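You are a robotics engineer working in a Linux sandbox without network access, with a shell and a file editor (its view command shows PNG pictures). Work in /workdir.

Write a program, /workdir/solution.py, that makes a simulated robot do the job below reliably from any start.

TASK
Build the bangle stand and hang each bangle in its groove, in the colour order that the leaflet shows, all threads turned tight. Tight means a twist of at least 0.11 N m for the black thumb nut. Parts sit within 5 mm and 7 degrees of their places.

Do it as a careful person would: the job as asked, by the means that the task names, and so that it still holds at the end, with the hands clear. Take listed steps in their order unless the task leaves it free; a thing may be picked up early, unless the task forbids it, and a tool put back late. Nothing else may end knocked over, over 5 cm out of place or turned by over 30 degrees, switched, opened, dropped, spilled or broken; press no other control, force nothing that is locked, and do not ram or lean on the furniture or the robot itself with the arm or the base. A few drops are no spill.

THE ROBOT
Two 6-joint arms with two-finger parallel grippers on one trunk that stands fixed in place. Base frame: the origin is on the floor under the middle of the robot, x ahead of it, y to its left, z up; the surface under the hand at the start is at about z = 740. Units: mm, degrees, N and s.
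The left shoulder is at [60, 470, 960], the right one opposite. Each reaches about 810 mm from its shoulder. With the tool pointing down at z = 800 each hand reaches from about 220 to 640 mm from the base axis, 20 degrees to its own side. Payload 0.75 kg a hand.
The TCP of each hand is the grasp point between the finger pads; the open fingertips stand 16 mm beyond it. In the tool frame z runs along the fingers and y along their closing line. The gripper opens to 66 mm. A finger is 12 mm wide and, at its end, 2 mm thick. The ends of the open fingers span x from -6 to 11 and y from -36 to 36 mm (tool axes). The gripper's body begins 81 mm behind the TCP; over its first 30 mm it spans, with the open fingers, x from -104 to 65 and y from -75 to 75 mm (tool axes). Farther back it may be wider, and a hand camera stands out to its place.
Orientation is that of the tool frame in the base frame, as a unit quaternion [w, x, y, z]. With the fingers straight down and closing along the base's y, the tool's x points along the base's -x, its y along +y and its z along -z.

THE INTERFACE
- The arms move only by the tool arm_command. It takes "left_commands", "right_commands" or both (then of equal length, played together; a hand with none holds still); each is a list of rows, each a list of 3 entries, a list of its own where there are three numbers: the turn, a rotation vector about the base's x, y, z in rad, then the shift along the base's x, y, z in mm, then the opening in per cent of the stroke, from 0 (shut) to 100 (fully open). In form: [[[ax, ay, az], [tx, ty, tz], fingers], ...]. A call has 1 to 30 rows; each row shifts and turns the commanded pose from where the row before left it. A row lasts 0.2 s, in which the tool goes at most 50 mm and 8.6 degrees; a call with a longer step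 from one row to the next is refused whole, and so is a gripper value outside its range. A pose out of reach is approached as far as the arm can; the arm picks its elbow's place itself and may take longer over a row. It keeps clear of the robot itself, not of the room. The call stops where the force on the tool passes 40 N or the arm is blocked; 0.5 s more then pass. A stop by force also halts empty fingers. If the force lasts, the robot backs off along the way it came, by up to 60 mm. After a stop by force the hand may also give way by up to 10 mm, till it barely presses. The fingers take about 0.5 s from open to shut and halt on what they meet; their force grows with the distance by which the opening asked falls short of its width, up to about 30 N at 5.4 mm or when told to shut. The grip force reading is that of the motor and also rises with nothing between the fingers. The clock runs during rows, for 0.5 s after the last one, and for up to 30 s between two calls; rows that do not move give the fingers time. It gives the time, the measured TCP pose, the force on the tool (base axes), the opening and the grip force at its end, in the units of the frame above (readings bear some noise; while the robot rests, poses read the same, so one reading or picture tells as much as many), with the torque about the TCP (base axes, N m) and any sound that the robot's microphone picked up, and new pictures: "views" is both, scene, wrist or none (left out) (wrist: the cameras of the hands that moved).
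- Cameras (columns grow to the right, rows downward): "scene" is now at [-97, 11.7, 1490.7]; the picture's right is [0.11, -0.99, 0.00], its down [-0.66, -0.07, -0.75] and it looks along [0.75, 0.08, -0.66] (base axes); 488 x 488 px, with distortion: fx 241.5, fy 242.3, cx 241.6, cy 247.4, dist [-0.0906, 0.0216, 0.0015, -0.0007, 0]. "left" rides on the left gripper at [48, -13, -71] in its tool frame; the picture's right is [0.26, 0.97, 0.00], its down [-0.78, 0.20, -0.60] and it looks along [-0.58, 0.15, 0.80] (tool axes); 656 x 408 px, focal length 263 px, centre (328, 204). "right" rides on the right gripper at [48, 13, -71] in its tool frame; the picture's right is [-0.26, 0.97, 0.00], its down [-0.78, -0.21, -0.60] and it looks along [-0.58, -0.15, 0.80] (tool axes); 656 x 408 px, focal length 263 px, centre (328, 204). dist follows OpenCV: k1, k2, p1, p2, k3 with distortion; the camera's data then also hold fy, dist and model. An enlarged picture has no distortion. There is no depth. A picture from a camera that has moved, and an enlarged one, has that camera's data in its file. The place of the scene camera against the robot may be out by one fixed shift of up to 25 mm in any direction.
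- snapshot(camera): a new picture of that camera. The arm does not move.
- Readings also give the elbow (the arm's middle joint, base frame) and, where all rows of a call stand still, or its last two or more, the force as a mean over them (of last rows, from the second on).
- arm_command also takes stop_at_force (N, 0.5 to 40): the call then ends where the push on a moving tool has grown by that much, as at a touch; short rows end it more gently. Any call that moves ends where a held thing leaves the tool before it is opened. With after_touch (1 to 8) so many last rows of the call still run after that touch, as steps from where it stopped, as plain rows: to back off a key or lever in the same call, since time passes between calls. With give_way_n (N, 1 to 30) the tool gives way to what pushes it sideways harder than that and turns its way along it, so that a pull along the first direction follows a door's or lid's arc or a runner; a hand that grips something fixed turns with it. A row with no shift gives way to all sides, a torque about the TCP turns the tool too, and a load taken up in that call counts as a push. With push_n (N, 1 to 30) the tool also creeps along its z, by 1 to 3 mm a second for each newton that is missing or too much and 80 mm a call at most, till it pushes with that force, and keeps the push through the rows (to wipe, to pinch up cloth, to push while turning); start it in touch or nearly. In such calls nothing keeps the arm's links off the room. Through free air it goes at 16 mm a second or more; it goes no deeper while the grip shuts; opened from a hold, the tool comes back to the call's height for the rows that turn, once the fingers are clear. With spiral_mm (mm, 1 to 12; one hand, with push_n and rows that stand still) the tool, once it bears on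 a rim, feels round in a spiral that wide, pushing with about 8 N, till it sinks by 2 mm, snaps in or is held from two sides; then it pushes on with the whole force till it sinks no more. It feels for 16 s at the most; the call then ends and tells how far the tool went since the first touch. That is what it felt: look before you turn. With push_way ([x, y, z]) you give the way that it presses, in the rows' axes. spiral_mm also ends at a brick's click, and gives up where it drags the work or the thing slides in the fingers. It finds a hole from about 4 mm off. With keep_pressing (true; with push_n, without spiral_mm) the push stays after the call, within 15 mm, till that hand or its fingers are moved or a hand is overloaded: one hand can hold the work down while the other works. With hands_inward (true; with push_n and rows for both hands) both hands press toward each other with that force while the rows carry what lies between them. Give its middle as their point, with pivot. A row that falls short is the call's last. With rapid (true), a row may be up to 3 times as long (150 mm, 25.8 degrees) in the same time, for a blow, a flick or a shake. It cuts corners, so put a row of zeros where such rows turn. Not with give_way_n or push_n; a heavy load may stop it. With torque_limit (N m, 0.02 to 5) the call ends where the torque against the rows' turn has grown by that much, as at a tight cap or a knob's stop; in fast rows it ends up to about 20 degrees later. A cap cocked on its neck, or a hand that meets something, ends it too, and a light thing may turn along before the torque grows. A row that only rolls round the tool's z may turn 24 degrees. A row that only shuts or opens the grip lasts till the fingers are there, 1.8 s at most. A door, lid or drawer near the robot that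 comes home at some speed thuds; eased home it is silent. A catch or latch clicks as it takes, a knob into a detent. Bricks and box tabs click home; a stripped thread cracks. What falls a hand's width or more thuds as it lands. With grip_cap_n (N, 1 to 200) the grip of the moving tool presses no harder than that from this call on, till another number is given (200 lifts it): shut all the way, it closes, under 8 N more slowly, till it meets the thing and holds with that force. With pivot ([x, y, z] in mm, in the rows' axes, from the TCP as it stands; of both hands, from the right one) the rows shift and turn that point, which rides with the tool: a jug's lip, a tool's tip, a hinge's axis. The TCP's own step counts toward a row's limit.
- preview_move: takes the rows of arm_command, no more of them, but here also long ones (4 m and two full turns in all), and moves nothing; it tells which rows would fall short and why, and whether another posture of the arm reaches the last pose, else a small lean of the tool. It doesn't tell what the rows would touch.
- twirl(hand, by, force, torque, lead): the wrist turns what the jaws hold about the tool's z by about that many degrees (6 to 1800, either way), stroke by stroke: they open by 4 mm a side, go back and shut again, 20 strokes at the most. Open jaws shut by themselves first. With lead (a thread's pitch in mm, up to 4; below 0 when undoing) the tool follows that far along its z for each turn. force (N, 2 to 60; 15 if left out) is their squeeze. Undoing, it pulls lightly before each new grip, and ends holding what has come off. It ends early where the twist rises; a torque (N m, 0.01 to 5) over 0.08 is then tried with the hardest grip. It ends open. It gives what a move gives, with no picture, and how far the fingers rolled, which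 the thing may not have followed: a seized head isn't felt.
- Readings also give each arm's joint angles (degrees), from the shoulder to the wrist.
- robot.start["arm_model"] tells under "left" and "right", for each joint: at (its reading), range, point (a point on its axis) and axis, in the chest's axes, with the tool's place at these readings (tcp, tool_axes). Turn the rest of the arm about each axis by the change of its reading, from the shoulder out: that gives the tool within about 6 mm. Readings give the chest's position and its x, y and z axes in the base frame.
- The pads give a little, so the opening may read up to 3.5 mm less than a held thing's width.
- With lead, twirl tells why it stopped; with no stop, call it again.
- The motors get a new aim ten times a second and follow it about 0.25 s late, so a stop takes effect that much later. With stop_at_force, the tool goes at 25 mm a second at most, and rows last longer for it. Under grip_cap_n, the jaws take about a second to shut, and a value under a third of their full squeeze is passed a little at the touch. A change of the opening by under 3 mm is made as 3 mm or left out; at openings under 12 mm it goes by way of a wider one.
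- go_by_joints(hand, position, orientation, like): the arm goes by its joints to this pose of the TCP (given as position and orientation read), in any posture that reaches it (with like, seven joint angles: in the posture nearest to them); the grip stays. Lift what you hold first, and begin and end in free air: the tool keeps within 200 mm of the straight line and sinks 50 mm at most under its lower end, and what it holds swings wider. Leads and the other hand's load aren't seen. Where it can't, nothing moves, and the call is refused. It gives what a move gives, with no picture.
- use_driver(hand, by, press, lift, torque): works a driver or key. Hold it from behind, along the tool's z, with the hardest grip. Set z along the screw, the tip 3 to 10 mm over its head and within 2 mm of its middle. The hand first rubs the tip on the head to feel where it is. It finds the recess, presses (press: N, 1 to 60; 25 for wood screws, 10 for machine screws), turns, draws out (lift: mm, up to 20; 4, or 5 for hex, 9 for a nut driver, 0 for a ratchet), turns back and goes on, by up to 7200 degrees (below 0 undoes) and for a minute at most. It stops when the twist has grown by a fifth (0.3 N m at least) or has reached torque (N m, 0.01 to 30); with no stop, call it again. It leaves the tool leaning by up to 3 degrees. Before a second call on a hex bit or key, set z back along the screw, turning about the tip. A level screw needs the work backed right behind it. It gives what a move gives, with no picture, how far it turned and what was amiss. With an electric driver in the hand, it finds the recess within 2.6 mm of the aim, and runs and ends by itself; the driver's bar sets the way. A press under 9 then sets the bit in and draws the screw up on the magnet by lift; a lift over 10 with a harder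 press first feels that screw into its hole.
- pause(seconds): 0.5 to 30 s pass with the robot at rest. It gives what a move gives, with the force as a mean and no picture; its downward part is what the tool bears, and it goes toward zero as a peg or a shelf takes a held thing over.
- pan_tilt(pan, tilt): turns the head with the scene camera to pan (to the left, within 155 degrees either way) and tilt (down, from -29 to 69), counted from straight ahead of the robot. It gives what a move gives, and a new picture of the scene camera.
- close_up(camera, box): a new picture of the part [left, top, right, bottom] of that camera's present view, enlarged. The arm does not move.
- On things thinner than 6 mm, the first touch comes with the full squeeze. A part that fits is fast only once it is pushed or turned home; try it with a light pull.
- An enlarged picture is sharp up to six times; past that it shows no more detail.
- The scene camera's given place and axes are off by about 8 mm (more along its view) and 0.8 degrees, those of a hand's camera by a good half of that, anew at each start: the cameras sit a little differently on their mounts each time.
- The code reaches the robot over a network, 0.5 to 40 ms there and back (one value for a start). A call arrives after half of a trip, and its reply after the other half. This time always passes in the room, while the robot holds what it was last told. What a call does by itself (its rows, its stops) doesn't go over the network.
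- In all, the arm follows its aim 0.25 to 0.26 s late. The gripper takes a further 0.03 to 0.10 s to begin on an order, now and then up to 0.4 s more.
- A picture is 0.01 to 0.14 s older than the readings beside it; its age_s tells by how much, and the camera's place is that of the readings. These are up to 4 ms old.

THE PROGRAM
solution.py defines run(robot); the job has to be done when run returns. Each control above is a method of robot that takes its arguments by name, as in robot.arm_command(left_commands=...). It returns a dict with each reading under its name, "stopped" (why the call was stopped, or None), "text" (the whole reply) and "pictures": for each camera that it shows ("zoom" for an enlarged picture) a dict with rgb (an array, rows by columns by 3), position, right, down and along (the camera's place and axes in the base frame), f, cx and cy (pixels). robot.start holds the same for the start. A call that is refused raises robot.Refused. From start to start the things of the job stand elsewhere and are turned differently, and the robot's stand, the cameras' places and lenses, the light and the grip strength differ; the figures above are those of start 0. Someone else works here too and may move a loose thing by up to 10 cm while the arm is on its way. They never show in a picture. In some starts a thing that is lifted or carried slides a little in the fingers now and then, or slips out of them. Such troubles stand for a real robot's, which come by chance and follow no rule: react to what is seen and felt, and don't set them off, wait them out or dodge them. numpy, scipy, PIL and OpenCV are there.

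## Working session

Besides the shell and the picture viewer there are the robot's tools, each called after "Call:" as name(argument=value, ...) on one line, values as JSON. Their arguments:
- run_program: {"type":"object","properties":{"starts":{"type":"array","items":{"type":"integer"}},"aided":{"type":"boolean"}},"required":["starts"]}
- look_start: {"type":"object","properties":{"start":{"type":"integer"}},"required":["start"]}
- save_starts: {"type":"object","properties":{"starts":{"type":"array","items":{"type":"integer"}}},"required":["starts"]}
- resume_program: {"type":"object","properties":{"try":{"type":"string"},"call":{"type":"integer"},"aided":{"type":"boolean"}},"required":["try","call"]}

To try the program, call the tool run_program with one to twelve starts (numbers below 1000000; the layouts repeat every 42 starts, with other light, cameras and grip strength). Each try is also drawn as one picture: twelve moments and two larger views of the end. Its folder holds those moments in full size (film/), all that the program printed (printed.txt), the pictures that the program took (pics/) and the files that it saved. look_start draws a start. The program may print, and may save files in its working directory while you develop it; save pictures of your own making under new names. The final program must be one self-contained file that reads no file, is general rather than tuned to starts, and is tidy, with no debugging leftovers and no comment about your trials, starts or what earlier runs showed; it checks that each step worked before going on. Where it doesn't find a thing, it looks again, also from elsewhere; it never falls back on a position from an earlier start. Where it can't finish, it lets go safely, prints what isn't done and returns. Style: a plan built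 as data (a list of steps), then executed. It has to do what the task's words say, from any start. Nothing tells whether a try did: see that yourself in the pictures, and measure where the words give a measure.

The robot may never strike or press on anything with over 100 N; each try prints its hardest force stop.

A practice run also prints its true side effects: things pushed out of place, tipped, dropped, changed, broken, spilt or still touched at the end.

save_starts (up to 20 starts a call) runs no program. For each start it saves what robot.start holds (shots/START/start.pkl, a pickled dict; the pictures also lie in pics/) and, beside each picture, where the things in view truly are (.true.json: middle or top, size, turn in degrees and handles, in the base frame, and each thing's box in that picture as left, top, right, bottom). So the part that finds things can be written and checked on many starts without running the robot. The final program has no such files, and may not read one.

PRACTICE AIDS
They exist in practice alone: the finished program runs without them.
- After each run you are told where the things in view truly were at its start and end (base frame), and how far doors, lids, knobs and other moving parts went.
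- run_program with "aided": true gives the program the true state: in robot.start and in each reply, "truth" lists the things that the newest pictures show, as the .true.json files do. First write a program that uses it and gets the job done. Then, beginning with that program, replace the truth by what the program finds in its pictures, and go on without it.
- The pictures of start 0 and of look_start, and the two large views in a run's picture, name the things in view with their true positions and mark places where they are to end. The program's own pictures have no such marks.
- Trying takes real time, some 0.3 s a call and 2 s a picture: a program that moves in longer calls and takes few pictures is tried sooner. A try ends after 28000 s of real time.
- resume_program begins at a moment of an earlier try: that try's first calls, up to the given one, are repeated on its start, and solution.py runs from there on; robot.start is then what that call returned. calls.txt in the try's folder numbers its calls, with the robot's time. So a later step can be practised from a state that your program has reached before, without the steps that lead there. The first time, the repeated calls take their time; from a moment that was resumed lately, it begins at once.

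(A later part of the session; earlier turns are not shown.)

View /tmp/m.png

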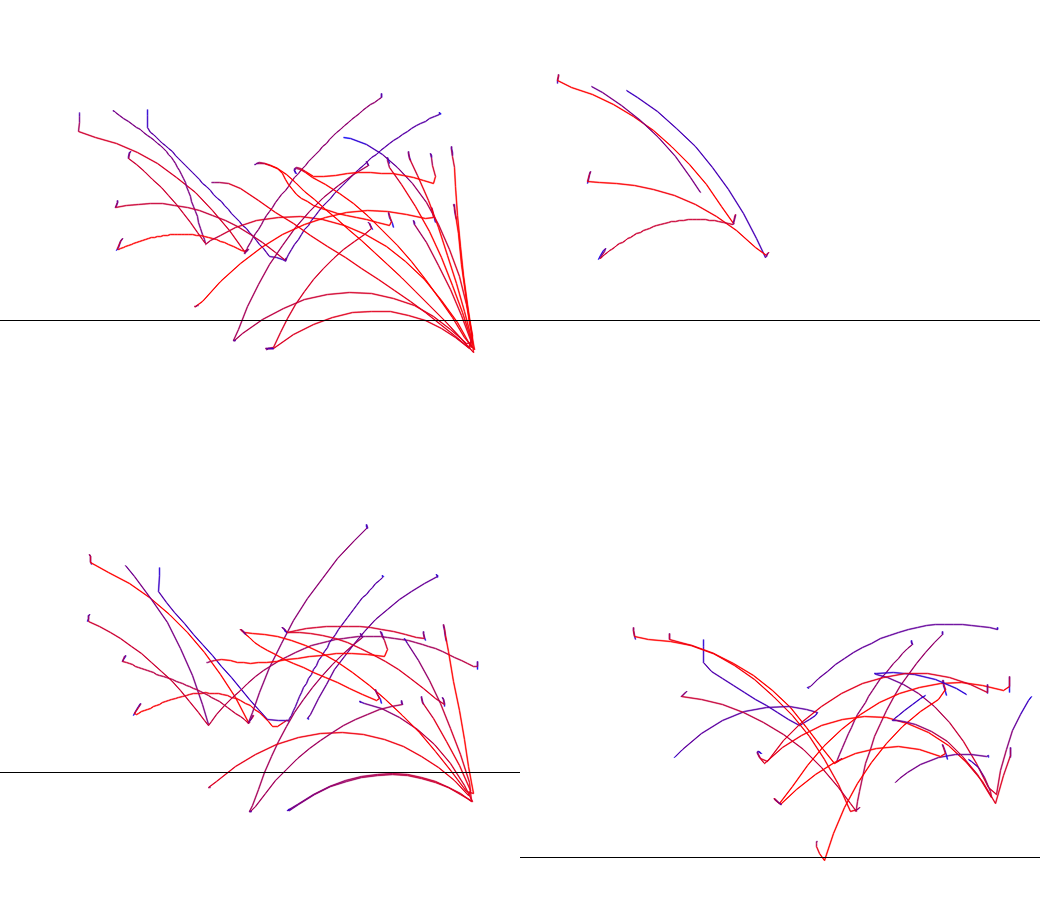

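```bash
cd /workdir; wc -l src/*.py; cat src/55_planning.py
```

```text
   133 src/10_geometry.py
    64 src/20_kinematics.py
   201 src/25_solids.py
   372 src/30_vision.py
   246 src/40_parts.py
   313 src/50_robot.py
   178 src/55_planning.py
   151 src/57_sliding.py
   398 src/60_bench.py
   602 src/70_skills.py
    56 src/80_plan.py
  2714 total


# ---------------------------------------------------------------- planning

ROOMY = 45.0             # a gap that needs no further thought
LONGEST_REACH = 602.0    # from the shoulder to the wrist
STANDOFF = 45.0          # how far the tool stays back along its fingers before and after a grasp
TOO_NEAR, SETTING_ASIDE = 3.3, 6.0      # the cost from which a part counts as in the way, and that of moving it
PARK = {"left": tool_pose([290, 440, 1060]), "right": tool_pose([290, -430, 1060])}


class Space:
    """What an arm has to keep clear of: things as (shape, pose) pairs, the table and the side wall."""

    def __init__(self, things, room=True):
        self.points = np.vstack([put(pose, shape.points) for shape, pose in things]).T.copy()
        self.broad, self.room = [(shape, inv(pose)) for shape, pose in things if shape.radius > 130], room

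    def gap(self, shape, pose):
        corners = put(pose, shape.corners)
        low, high = corners.min(0), corners.max(0)
        close = self.points.T[((self.points > low[:, None] - ROOMY) & (self.points < high[:, None] + ROOMY)).all(0)]
        gaps = [other.gap(put(back, corners)) for other, back in self.broad]
        gaps += [low[2] - TABLE, low[1] - WALL_Y] * self.room
        return min([shape.gap(put(inv(pose), close)) if len(close) else ROOMY, ROOMY, *gaps])


def moving_bodies(arm, q):
    bodies = arm.bodies(q, max(arm.width, arm.opening))[:3]
    return bodies + ([(arm.load.shape, bodies[0][1] @ arm.held)] if arm.load else [])


def raised(arm, q, back, height):
    """The joints with the tool drawn back, and it and its load lifted to a height; nearer in, if that needs it."""
    tool = arm.links_at(q)[-1]
    lowest = min(put(pose, shape.corners)[:, 2].min() for shape, pose in moving_bodies(arm, q)) - back * tool[2, 2]
    tool = shift(z=max(0, height - lowest)) @ tool @ shift(z=-back)
    inward = unit((arm.shoulder - put(tool, -HAND * EZ)) * [1, 1, 0])
    options = (arm.joints_for(shift(*pull * inward) @ tool) for pull in range(0, 150, 10))
    return next((option for option in options if arm.allows(option)), q)


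def paced(arm, vias):
    """Joint angles for each row of a move through vias, gathering and losing speed at its ends."""
    fine = np.vstack([np.linspace(a, b, 10, endpoint=False) for a, b in zip(vias, vias[1:])] + [vias[-1]])
    poses = [links(arm.hand, q)[-1] for q in fine]
    rows = np.cumsum([0] + [max(np.divide(apart(a, b), (44, 7.6))) for a, b in zip(poses, poses[1:])])
    steps = np.arange(int(rows[-1]) + 3)
    speeds = np.minimum(1, np.minimum((steps + 1) / 2.5, (len(steps) - steps) / 4))
    return np.array([np.interp(np.cumsum(speeds) / speeds.sum() * rows[-1], rows, angles) for angles in fine.T]).T


def detours(arm):
    """Joint angles to pass through: none, those of the arm's parking place, then some all over its side."""
    yield []
    yield [arm.joints_for(PARK[arm.hand])]
    for x, y, z in product((260, 400), (120, 300), (980, 1120)):
        point = np.array([x, y * SIDE[arm.hand], z])
        q = arm.joints_for(tool_pose(point, yaw_of(point - arm.shoulder), 20))
        if arm.allows(q):
            yield [q]


def route(space, arm, end, margin):
    """A path to some joint angles that keeps a margin from everything, or as much of it as its ends allow; or None."""
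    ends = [(np.array([space.gap(*body) for body in moving_bodies(arm, q)]), arm.links_at(q)[-1]) for q in (arm.q, end)]

    def shortfall(path, worst_allowed):
        worst, samples = 0.0, np.vstack([path, (path + np.vstack([arm.q, path[:-1]])) / 2])
        for q in samples[np.argsort(np.arange(len(samples)) % 5, kind="stable")]:
            if not arm.allows(q, -2):
                return np.inf
            bodies = moving_bodies(arm, q)
            needs = np.min([gaps - 2 + 0.2 * apart(bodies[0][1], pose)[0] for gaps, pose in ends], axis=0)
            worst = max(worst, (np.minimum(needs, margin) - [space.gap(*body) for body in bodies]).max())
            if worst >= worst_allowed:
                break
        return worst

    best = (0.6 * margin, None)
    for number, detour in enumerate(detours(arm)):
        for back, height in product((0, 60), (820, 880, 935, 985, 1040)):
            if best[0] <= 0 or number > 1 and best[1] is not None:
                return best[1]
            path = paced(arm, [arm.q, raised(arm, arm.q, back, height), *detour, raised(arm, end, back, height), end])
            best = min(best, (shortfall(path, best[0]), path), key=first)
    return best[1]


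def reach_cost(arm, wrists):
    reach = norm(wrists - arm.shoulder, axis=-1)
    return np.where(reach < LONGEST_REACH, (np.maximum(reach - 540, 0) / 32) ** 2, np.inf)


def strain(arm, tools, tilt=0.0):
    """A rough cost of tool poses: for a long reach, a slant other than the one wanted, and being like a failed one."""
    slant = deg(np.arccos(np.clip(-tools[..., 2, 2], -1, 1)))
    cost = reach_cost(arm, tools[..., :3, 3] - HAND * tools[..., :3, 2]) + ((slant - tilt) / 40) ** 2
    for pose in arm.failures:
        close = norm(tools[..., :3, 3] - pose[:3, 3], axis=-1) < 70
        cost += 1.5 * close * np.exp(3 * ((tools[..., :3, :3] * pose[:3, :3]).sum((-2, -1)) - 3))
    return cost


def nearness(space, arm, tools, opening, slack=0.0):
    """The cost of passing through tool poses, for what comes near the hand; infinite if it touches."""
    cost = 0.0
    for shape, enough in ((PALM[arm.hand], 20), (fingers(opening), 7)):
        gap = enough
        for tool in tools:
            gap = min(gap, space.gap(shape, tool) - slack)
            if gap < enough / 25:
                return np.inf
        cost += 0.8 * (enough / gap - 1)
    return cost


def tightness(space, arm, tools, opening):
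    """The cost of passing through tool poses, for the hand and the arm; infinite if it cannot be done."""
    cost = nearness(space, arm, tools, opening)
    if cost == np.inf:
        return cost
    joints = [arm.joints_for(tool) for tool in tools[:3]]
    if not all(arm.allows(q, 4) and space.gap(*arm.bodies(q)[2]) > 15 for q in joints):
        return np.inf
    if np.ptp(joints, axis=0).max() > rad(60):
        return np.inf
    return cost + 0.5 * (np.abs(joints)[:, [3, 5]].max() / rad(150)) ** 4


class Visit:
    """The ways in which an arm can hold a part at one pose, by grasp and symmetry.

    way is the shift that takes the part from there into free air. movable are parts that may be set aside first.
    """

    def __init__(self, space, arm, pose, way, symmetries, grasps, taking=False, tilt=0.0, movable=()):
        self.space, self.arm, self.way, self.symmetries, self.grasps = space, arm, way, symmetries, grasps
        self.movable, self.blockers = {part: Space([(part.shape, part.pose)], room=False) for part in movable}, {}
        holds = np.array([grasp.pose @ grasp.lean if taking else grasp.pose for grasp in grasps])
        self.tools = pose @ np.array(symmetries)[None] @ holds[:, None]
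        self.cost = np.max([strain(arm, tools, tilt) for tools in
                            (self.tools, shift(*way) @ self.tools, self.tools @ shift(z=-STANDOFF))], axis=0)
        self.cost += np.array([grasp.cost * taking for grasp in grasps])[:, None]
        self.examined = np.zeros(self.cost.shape, bool)

    def examine(self, *option):
        tool, opening = self.tools[option], self.grasps[option[0]].opening
        tools = [tool, shift(*self.way) @ tool, tool @ shift(z=-STANDOFF), tool @ shift(z=-STANDOFF / 2)]
        tools += [shift(*share * self.way) @ tool for share in np.linspace(0, 1, int(norm(self.way) / 25) + 2)[1:-1]]
        self.cost[option] += tightness(self.space, self.arm, tools, opening)
        self.examined[option] = True
        if self.cost[option] < np.inf:
            costs = {part: nearness(space, self.arm, tools, opening, 3.0) for part, space in self.movable.items()}
            self.blockers[option] = [part for part, cost in costs.items() if cost > TOO_NEAR]
            self.cost[option] += SETTING_ASIDE * len(self.blockers[option])
            self.cost[option] += max([0] + [cost for cost in costs.values() if cost <= TOO_NEAR])


Choice = namedtuple("Choice", "cost arm grasp symmetries blockers")
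NO_CHOICE = Choice(np.inf, None, None, None, None)


def choose(*visits, effort=4000, limit=np.inf):
    """The cheapest grasp that serves all these visits of one arm, with the symmetry for each."""
    for count in range(effort + 1):
        surcharge = np.inf if count == effort else 0.015 * count
        costs = [visit.cost + np.where(visit.examined, 0, surcharge) for visit in visits]
        totals = sum(cost.min(1) for cost in costs)
        grasp = totals.argmin()
        if totals[grasp] >= limit:
            return NO_CHOICE
        best = [(visit, cost[grasp].argmin()) for visit, cost in zip(visits, costs)]
        unknown = [(visit, index) for visit, index in best if not visit.examined[grasp, index]]
        if not unknown:
            return Choice(totals[grasp], visits[0].arm, visits[0].grasps[grasp],
                          [visit.symmetries[index] for visit, index in best], visits[0].blockers[grasp, best[0][1]])
        unknown[0][0].examine(grasp, unknown[0][1])
```

```bash
cd /workdir; cat src/60_bench.py
```

```text
# --------------------------------------------------------------- the bench

ON_TABLE = spread([0.02, 0.02, 4], [8, 8, 0.05])
LOOSE = spread([3, 3, 5], [4, 4, 3])
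HELD, CARRIED = spread(2.5, 2.5), spread(2.5, [2.5, 2.5, 8])     # on its way, a part may sink in the fingers
PLAY = {"foot": spread([0.02, 0.02, 0.5], [1, 1, 0.05]), "post": spread(1.5, 0.6), "roll": spread(2, 2)}
OWN_SLACK, WATCHER_SLACK, HEAD_SLACK = spread(0.4, 1.3), spread(0.3, 1.0), spread(0.15, 0.7)
SURE, LIKELY, POSSIBLE = 1.28, 1.15, 0.75      # scores of a find: its likeness and the share of its outline, added
WORK_AREA = np.array([[x, y, TABLE] for x in (200, 850) for y in (-560, 560)])


def square(centre, half, height=0.0):
    return centre + np.array(list(product((-half, half), (-half, half), (0, height))))


def is_darker(colour):
    light = colour.min(-1)
    return light < 0.6 * np.percentile(light, 80)


def brightening(grey):
    rise = np.log((np.roll(grey, -2, 1) + 10) / (np.roll(grey, 2, 1) + 10))
    return rise * (np.roll(grey, -3, 1) > 0.6 * np.percentile(grey, 80))


def dark_line(grey):
    return 1 - grey / np.maximum(np.minimum(np.roll(grey, 2, 1), np.roll(grey, -2, 1)), 30)


def knurling(view, pose):
    """How well a close view bears out a nut's pose: there are grooves down its side and across its top, none below."""
    eye, out = put(inv(pose), view.eye), Tube(1, 0, 1).spokes(0.05)
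    if view.f / norm(eye) < 3.5:
        return 0.0

    def grooves(points, way, normal):
        facing = np.broadcast_to((unit(eye - points) * normal).sum(-1).clip(0.25) - 0.25, points.shape[:2])
        facing = facing * view.shows(view.project(put(pose, points)))
        steps = np.array([[points + sign * 0.35 * step for sign in (1, -1)] for step in (np.cross(EZ, out), way)])
        light = np.log(10 + sample(view.image, view.project(put(pose, steps))).mean(-1))
        across, along = (np.abs(light[:, 0] - light[:, 1]) * facing).mean((1, 2))
        return (across - along) / (across + along + 0.002)

    top, ring = eye[2] > 0, np.arange(4.5, 9.1, 0.5)[:, None, None] * out
    side = grooves(10.4 * out + np.arange(-4, 4.1, 1)[:, None, None] * EZ, EZ, out)
    end = grooves(ring + (5 if top else -9) * EZ, out, EZ if top else -EZ)
    return side + (1.5 * end if top else -end if end < 0 else -3 * end) - 0.3


class Part:
    """A part of the job. pose is None while it is lost, and seen is where it last was; place is where it is mounted.

    mirages are spots where it seemed to be from afar, but was not.
    """

    def __init__(self, name, seen):
        self.name, self.kind, self.shape = name, KINDS[name], KINDS[name].shape
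        self.pose, self.seen, self.place, self.mirages = None, seen, None, []

    def lose(self, seen):
        self.pose, self.seen, self.place = None, seen, None


class Bench:
    """The robot, and what it knows of the things on the table."""

    def __init__(self, robot):
        self.head, self.arms = Head(robot), []
        self.arms += [Arm(robot, hand, self.arms) for hand in SIDE]
        self.foot = Part("foot", WORK_AREA.mean(0))
        self.parts, self.fixtures, self.edge, self.watchers = [self.foot], [], None, set()

    def other(self, arm):
        return next(other for other in self.arms if other is not arm)

    def arm_near(self, point):
        return min(self.arms, key=lambda arm: norm(arm.shoulder - point))

    def mounted(self, name):
        return next((part for part in self.parts if part.place == name), None)

    def target(self, name):
        return self.mounted(PLACES[name].parent).pose @ PLACES[name].offset

    def things(self, *without):
        without += tuple(arm.load for arm in self.arms)
        return self.fixtures + [(part.shape, part.pose) for part in self.parts
                                if part.pose is not None and part not in without]

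    def ground(self, point):
        """The height of what there is to lie on at a point."""
        for shape, pose in self.things():
            if shape in (TRAY, FOOT) and (np.abs(put(inv(pose), point)[:2]) < shape.corners[2, :2]).all():
                return pose[2, 3]
        return TABLE

    # Getting about

    def space(self, arm, *without):
        return Space(self.things(*without) + self.other(arm).bodies())

    def has_way(self, arm, pose):
        end = arm.joints_for(pose)
        return arm.allows(end) and route(Space(self.things()), arm, end, 20.0) is not None

    def travel(self, arm, pose, margin=20.0):
        """Go to a pose by a clear way. If the other arm is in that way, it is parked first."""
        arm.goal, end, other = pose, arm.joints_for(pose), self.other(arm)
        if not arm.allows(end):
            raise Trouble(f"the {arm.hand} arm cannot reach {pose[:3, 3].round()}")
        roomy = min(Space(other.bodies(), room=False).gap(*body) for body in moving_bodies(arm, end)) > 35
        path = route(self.space(arm), arm, end, margin) if roomy or pose is PARK[arm.hand] else None
        if path is None and pose is not PARK[arm.hand]:
            self.park(other)
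            path = route(self.space(arm), arm, end, margin)
        if path is None:
            raise Trouble(f"the {arm.hand} arm has no clear way to {pose[:3, 3].round()}")
        self.watchers.discard(arm)
        arm.follow(path).go()

    def viewpoint(self, arm, target, options):
        """The first pose that is open to an arm, of those from which its camera sees a target below its fingers."""
        space = self.space(arm)
        for azimuth, elevation, distance in options:
            pose = tool_pose([0, 0, 0], azimuth + 180, 74 - elevation)
            eye = target + distance * (np.cos(rad(elevation)) * heading(azimuth) + np.sin(rad(elevation)) * EZ)
            pose[:3, 3] = eye - put(pose, arm.mount[:3, 3])
            q = arm.joints_for(pose)
            if arm.allows(q, 6) and min(space.gap(*body) for body in moving_bodies(arm, q)) > 30:
                return pose
        raise Trouble(f"the {arm.hand} camera has nowhere to look from")

    def watch(self, arm):
        """Set an idle arm's camera where it sees the stand from the side, under the other hand."""
        if arm in self.watchers:
            return
        side, along = -SIDE[arm.hand], yaw_of(self.foot.pose[:3, 0])

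        def cost(option):
            azimuth, elevation, distance = option
            blocked = max(0, 28 - abs(wrap(2 * (azimuth - along))) / 2)
            return abs(side * azimuth - 105) / 20 + blocked / 5 + abs(elevation - 30) / 8 + abs(distance - 420) / 60

        options = sorted(product(side * np.arange(75, 146, 10), (30, 38, 46), (350, 390, 420, 460)), key=cost)
        arm.opening = FULL_OPENING
        self.travel(arm, self.viewpoint(arm, put(self.foot.pose, [16, 0, 80]), options))
        self.locate_foot()
        arm.sight(FOOT, self.foot.pose, self.things(self.foot) + self.other(arm).bodies())
        self.watchers.add(arm)

    def park(self, *arms):
        for arm in arms:
            if apart(arm.pose, PARK[arm.hand])[0] > 40:
                self.travel(arm, PARK[arm.hand])

    # Looking

    def look(self, camera, points, margin=25.0, slack=EXACT):
        view = camera.look(points, margin)
        view.slack = slack
        for arm in self.arms:
            for shape, pose in arm.bodies() if arm is not camera else []:
                view.cover(shape, pose, 1.5)
        return view

    def views(self, arm, points, margin):
        """Views from a working arm's own camera, the head and the other arm, if that is watching."""
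        cameras = [(arm, OWN_SLACK), (self.head, HEAD_SLACK)]
        cameras += [(watcher, WATCHER_SLACK) for watcher in self.watchers if watcher is not arm]
        return [self.look(camera, points, margin, slack) for camera, slack in cameras]

    def search_foot(self, doubt):
        """A fit of the foot from scratch, with its holes and its slot where the picture is dark."""
        middle = shift(500 if self.edge is None else self.edge[0, 3] + 270, 0, FOOT_TOP - 6)
        score, rough = find_rectangle(self.look(self.head, WORK_AREA, 0), is_wood, FOOT_HALF + 2, 200, 24,
                                      middle, (220, 300), 4.0, range(0, 180, 4))
        view, others = self.look(self.head, put(rough, FOOT.corners), 30), self.things(self.foot)
        pose = Guess(FOOT, shift(z=6) @ rough, doubt).fit([view], others, (24, 12, 6)).pose
        marks = [[x, 0, 0] for x in HOLE_X.values()] + [[SLOT_X, y, 0] for y in (-24, 0, 24)]
        pose = min((pose, pose @ turned(z=180)), key=lambda p: sample(view.image, view.project(put(p, marks))).mean())
        guess = Guess(FOOT, pose, doubt).fit([view], others, (8, 4, 3, 3))
        if score < 0.3 or guess.share < 0.55:
            raise Trouble("the foot is not in sight")
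        return guess

    def locate_foot(self, expected=None):
        """Look whether the foot is where it should be, else search for it."""
        expected = self.foot.pose if expected is None else expected
        view, others = self.look(self.head, put(expected, FOOT.corners), 20), self.things(self.foot)
        if view.shows(view.project(put(expected, FOOT.points))).mean() < 0.3:
            return
        nudges = [expected @ level([x, y, 0], yaw) @ inv(expected)
                  for yaw, x, y in product((0, -7, 7), (0, -14, 14), (0, -14, 14))]
        guess = best_fit((Guess(FOOT, expected, ON_TABLE, nudge=nudge).fit([view], others, (reach, 5, 2))
                          for nudge in nudges for reach in (6, 14)), 0.88)
        if guess.share < 0.7:
            with suppress(Trouble):
                guess = best_fit([guess, self.search_foot(ON_TABLE)], 1)
        if guess.share < 0.55:
            raise Trouble("the foot is not in sight")
        yaw = yaw_of(guess.pose[:3, 0])
        yaw += 180 * (heading(yaw) @ expected[:3, 0] < -0.7)     # its two ends look much alike
        self.move_stand(level(np.r_[guess.pose[:2, 3], FOOT_TOP], yaw))

    def move_stand(self, foot):
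        """Note a new pose of the foot. What is mounted goes along, unless it has been seen there already."""
        motion = foot @ inv(self.foot.pose)
        for part in self.parts if not near(foot, self.foot.pose, 0.8, 0.4) else ():
            if part.place:
                home = foot @ on_foot(part.place)
                part.pose = min((motion @ part.pose, part.pose),
                                key=lambda pose: sum(apart(likest(part.kind, pose, home), home)))

    def identify(self, part, view, spot, reach, starts=()):
        """The score and the pose of the best fit of a part in a view, lying within reach of a spot."""
        others, kind, shape, guesses = self.things(part), part.kind, part.shape, []

        def best_with(poses):
            fits = (Guess(shape, pose, LOOSE).fit([view], others, (8, 4, 2)) for pose in poses)
            guesses.extend(guess for guess in fits if guess.count > 20 and self.vacant(part, guess.pose))
            if not guesses:
                return 0.0, None
            poses, counts = [guess.pose for guess in guesses], np.array([guess.count for guess in guesses])
            shares = np.array([guess.share for guess in guesses])
            holes = shares * [hollowness(view, shape, pose) for pose in poses]
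            scores = likeness(view, shape, poses, others) + shares + 0.8 * holes
            scores -= [0.1 * (bool(kind.leans) and 0.25 < abs(pose[2, :3] @ kind.axis) < 0.96) for pose in poses]
            scores += [part.name == "nut" and knurling(view, pose) for pose in poses]
            best = (scores + 0.2 * holes + 0.3 * counts / counts.max()).argmax()
            return scores[best], poses[best]

        centre = np.r_[spot[:2], self.ground(spot)]
        starts = [*starts, *search(view, shape, kind.rests + kind.leans, centre, reach, others)]
        score, pose = best_with(starts + [pose @ flip for pose in starts for flip in kind.flips])
        if pose is None or part.name != "nut":
            return score, pose
        # A nut's outline is much the same however it lies, and its shadow is as dark as it is.
        # So each way to lie is tried where it shows, and where that puts its hole on the darkest spot nearby.
        for _ in range(2):
            starts = []
            for rest, yaws in kind.rests + kind.leans:
                middle = put(rest, shape.middle)
                place = view.onto(put(pose, shape.middle), centre[2] + middle[2])
                starts += [level(place, yaw) @ shift(*-middle) @ rest for yaw in yaws]
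            _, pose = best_with(starts + [onto_hole(view, shape, start, 12) for start in starts])
        return best_with(shift(x, y) @ pose @ flip
                         for flip in [IDENTITY] + kind.flips for x, y in product((-4, 0, 4), repeat=2))

    def vacant(self, part, pose):
        """Whether a loose part at this pose would have its middle over the table and clear of all other things."""
        middle = put(pose, [part.shape.middle])
        clear = all(shape.gap(put(inv(place), middle)) > 1 for shape, place in self.things(part))
        return bool(part.place) or clear and put(inv(self.edge), middle[0])[0] > -5

    def mistaken(self, part, view, pose):
        """Whether a roll that has been found is more like the other roll, which fits fairly well onto it."""
        rolls, others = [KINDS[f"{size} roll"].shape for size in ROLL_HALF], self.things(part)
        return part.shape in rolls and part.shape is not max(rolls, key=lambda r: likeness(view, r, [pose], others))

    def find(self, part, camera, centre, reach):
        """Search a square of the table for a part, with a closer look at whatever may be it."""
        centre, best, spots = np.r_[centre[:2], (TABLE + TRAY_FLOOR) / 2], (LIKELY, None), []
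        view, mirages = self.look(camera, square(centre, reach, 30), 10), part.mirages * (camera is self.head)
        for rough in search(view, part.shape, part.kind.rests + part.kind.leans, centre, reach, self.things(part), 6):
            spot = put(rough, part.shape.middle)
            raised_spot = view.onto(spot, spot[2] + FOOT_TOP - centre[2])
            if self.ground(raised_spot) == FOOT_TOP:
                rough, spot = shift(*raised_spot - spot) @ rough, raised_spot
            if best[0] < SURE and self.vacant(part, rough) and all(norm(spot - seen) > 12 for seen in spots):
                close = self.look(camera, put(rough, part.shape.corners), 25)
                score, pose = self.identify(part, close, spot, 20)
                if (score > best[0] and not self.mistaken(part, close, pose)
                        and all(norm(put(pose, part.shape.middle) - mirage) > 10 for mirage in mirages)):
                    best = score, pose
                spots.append(spot)
        part.pose = best[1]
        return part.pose is not None

    def find_from_above(self, part, centre):
        arm, target = self.arm_near(centre), np.r_[centre[:2], TABLE]
        azimuths = yaw_of(arm.shoulder - centre) + np.array([0, -30, 30])
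        with suppress(Trouble):
            self.travel(arm, self.viewpoint(arm, target, product(azimuths, (75, 65, 55, 45), (330, 400))))
            if self.find(part, arm, centre, 140):
                return True
        self.park(arm)
        return False

    def find_in_place(self, part):
        """Look whether a part that fell near a free place of its own has dropped into it, or has stuck on its way."""
        for name, place in PLACES.items():
            if (place.part == part.name and self.mounted(place.parent) and not self.mounted(name)
                    and norm((self.target(name)[:3, 3] - part.seen)[:2]) < 120):
                end, start = way_in(name)
                ends = (end, start - HOVER * EZ) if part.kind.gates else (-start * EY / 2, start * EY)
                poses = [self.target(name) @ shift(*point) for point in np.linspace(*ends, 12)]
                view = self.look(self.head, np.vstack([put(pose, part.shape.corners) for pose in poses]))
                guess = best_fit((Guess(part.shape, pose, spread(5, 2.5)).fit([view], self.things(part), (8, 4, 2))
                                  for pose in poses), 0.85)
                if guess.share > 0.6 and guess.count > 20:
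                    part.pose, part.place = guess.pose, name
                    return True
        return False

    def seek(self, part):
        """Find a lost part, with the head and with the hands' cameras: near where it was, then all over."""
        self.park(*self.arms)
        self.locate_foot()
        tiles = [np.array([self.edge[0, 3] + x, y, TABLE]) for x in (130, 380) for y in (-390, -130, 130, 390)]
        tiles.sort(key=lambda tile: norm(tile - part.seen))
        return (self.find(part, self.head, part.seen, 150) or self.find_in_place(part)
                or self.find_from_above(part, part.seen) or any(self.find(part, self.head, tile, 150) for tile in tiles)
                or any(self.find_from_above(part, tile) for tile in tiles[:6]))

    def sight_part(self, arm, part):
        """Where an arm's own camera sees a part that it is about to take."""
        middle = put(part.pose, part.shape.middle)
        view = self.look(arm, put(part.pose, part.shape.corners), 18)
        starts = [shift(*view.pose[:3, :2] @ offset) @ part.pose for offset in product((0, -3.5, 3.5), repeat=2)]
        guess = best_fit((Guess(part.shape, start, LOOSE).fit([view], self.things(part), (10, 6, 3, 2))
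                          for start in starts), 0.75)
        if guess.share > 0.5 and (part.place or not part.kind.flips):
            return guess.pose
        score, pose = self.identify(part, view, middle, 25, [guess.pose])
        if score < (LIKELY if part.kind.flips else POSSIBLE):
            part.lose(middle)
            part.mirages.append(middle)
            raise Trouble(f"the {part.name} is no longer where it was")
        return likest(part.kind, pose, part.pose)

    def measure(self, arm, part, pose, name, doubt):
        """Fit a part near a place, together with what carries that place, in all cameras at once.

        Returns its guess, and the motion that takes true places to those of the arm's own camera.
        """
        support, middle = self.mounted(PLACES[name].parent), put(pose, part.shape.middle)
        entry = put(self.target(name), part.shape.corners[part.shape.corners[:, 2].argmin()] * EZ)
        views, outcomes = self.views(arm, np.vstack([put(pose, part.shape.corners), square(entry, 16, 20)]), 14), {}

        def fit(nudge):
            guess = Guess(part.shape, pose, doubt, middle, shift(*nudge))
            base = Guess(support.shape, support.pose, PLAY[support.name.split()[-1]])
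            reaches = (8, 8, 4, 2) if nudge.any() else (16, 16, 8, 4, 2)
            outcomes[guess] = base, match([guess, base], views, self.things(part, support), reaches)[0]
            return guess

        sunk = [-depth * EZ for depth in np.arange(0, 1.5 * np.sqrt(doubt[5, 5]), 10)]
        aside = [arm.pose[:3, :3] @ [x, 0, z] for x, z in product((0, -3.5, 3.5), repeat=2) if x or z]
        guess = best_fit(chain([best_fit(map(fit, sunk), 0.85)], map(fit, aside)), 0.55)
        base, drift = outcomes[guess]
        if base.share > 0.3:
            support.pose = base.pose
        return guess, drift

    def measure_load(self, arm, name, doubt):
        guess, _ = self.measure(arm, arm.load, arm.pose @ arm.held, name, doubt)
        if guess.share < 0.4:
            view = self.look(arm, put(guess.start, guess.shape.corners), 25)
            wide = Guess(guess.shape, guess.start, spread(10, 6), arm.pose[:3, 3]).fit([view], (), (30, 20, 10, 5, 3))
            again, _ = self.measure(arm, arm.load, wide.pose, name, doubt)
            guess = again if again.share > 1.15 * guess.share else guess
        if guess.share < 0.25:
            raise Trouble(f"the {arm.load.name} is not seen in the {arm.hand} hand")
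        arm.held = inv(arm.pose) @ guess.pose

    def misfit(self, name):
        """How far the part in a place is from it, in mm and degrees."""
        part, target = self.mounted(name), self.target(name)
        return apart(likest(part.kind, part.pose, target), target)

    def glimpse(self, arm, part):
        """Whether a part shows near where it should be, when looked at from close by."""
        middle = put(part.pose, part.shape.middle)
        azimuths = yaw_of(arm.shoulder - middle) + np.array([0, -35, 35, -70, 70])
        self.travel(arm, self.viewpoint(arm, middle, product(azimuths, (55, 40, 70), (200, 260, 330))))
        view = self.look(arm, put(part.pose, part.shape.corners), 30)
        guesses = [Guess(part.shape, part.pose @ shift(y=y), spread(5, 5)).fit([view], self.things(part), (14, 8, 4, 2))
                   for y in part.shape.radius * np.array([0, -0.3, 0.3, -0.6, 0.6])]
        best = max(guesses, key=lambda guess: guess.count)
        part.pose = best.pose if best.share > 0.4 else part.pose
        return best.share > 0.4

    def inspect(self, arm, name):
        """Measure the part in a place anew. Returns the motion from true places to those of the arm's camera."""
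        part = self.mounted(name)
        guess, drift = self.measure(arm, part, part.pose, name, spread(3, 3))
        if guess.share < 0.3:
            self.locate_foot()
            guess, drift = self.measure(arm, part, part.pose, name, spread(3, 3))
        if guess.share < 0.3 and not self.glimpse(arm, part):
            part.lose(part.pose[:3, 3])
            raise Trouble(f"the {part.name} is not in its place")
        if guess.share < 0.3:
            return IDENTITY
        part.pose = likest(part.kind, guess.pose, self.target(name))
        return drift
```

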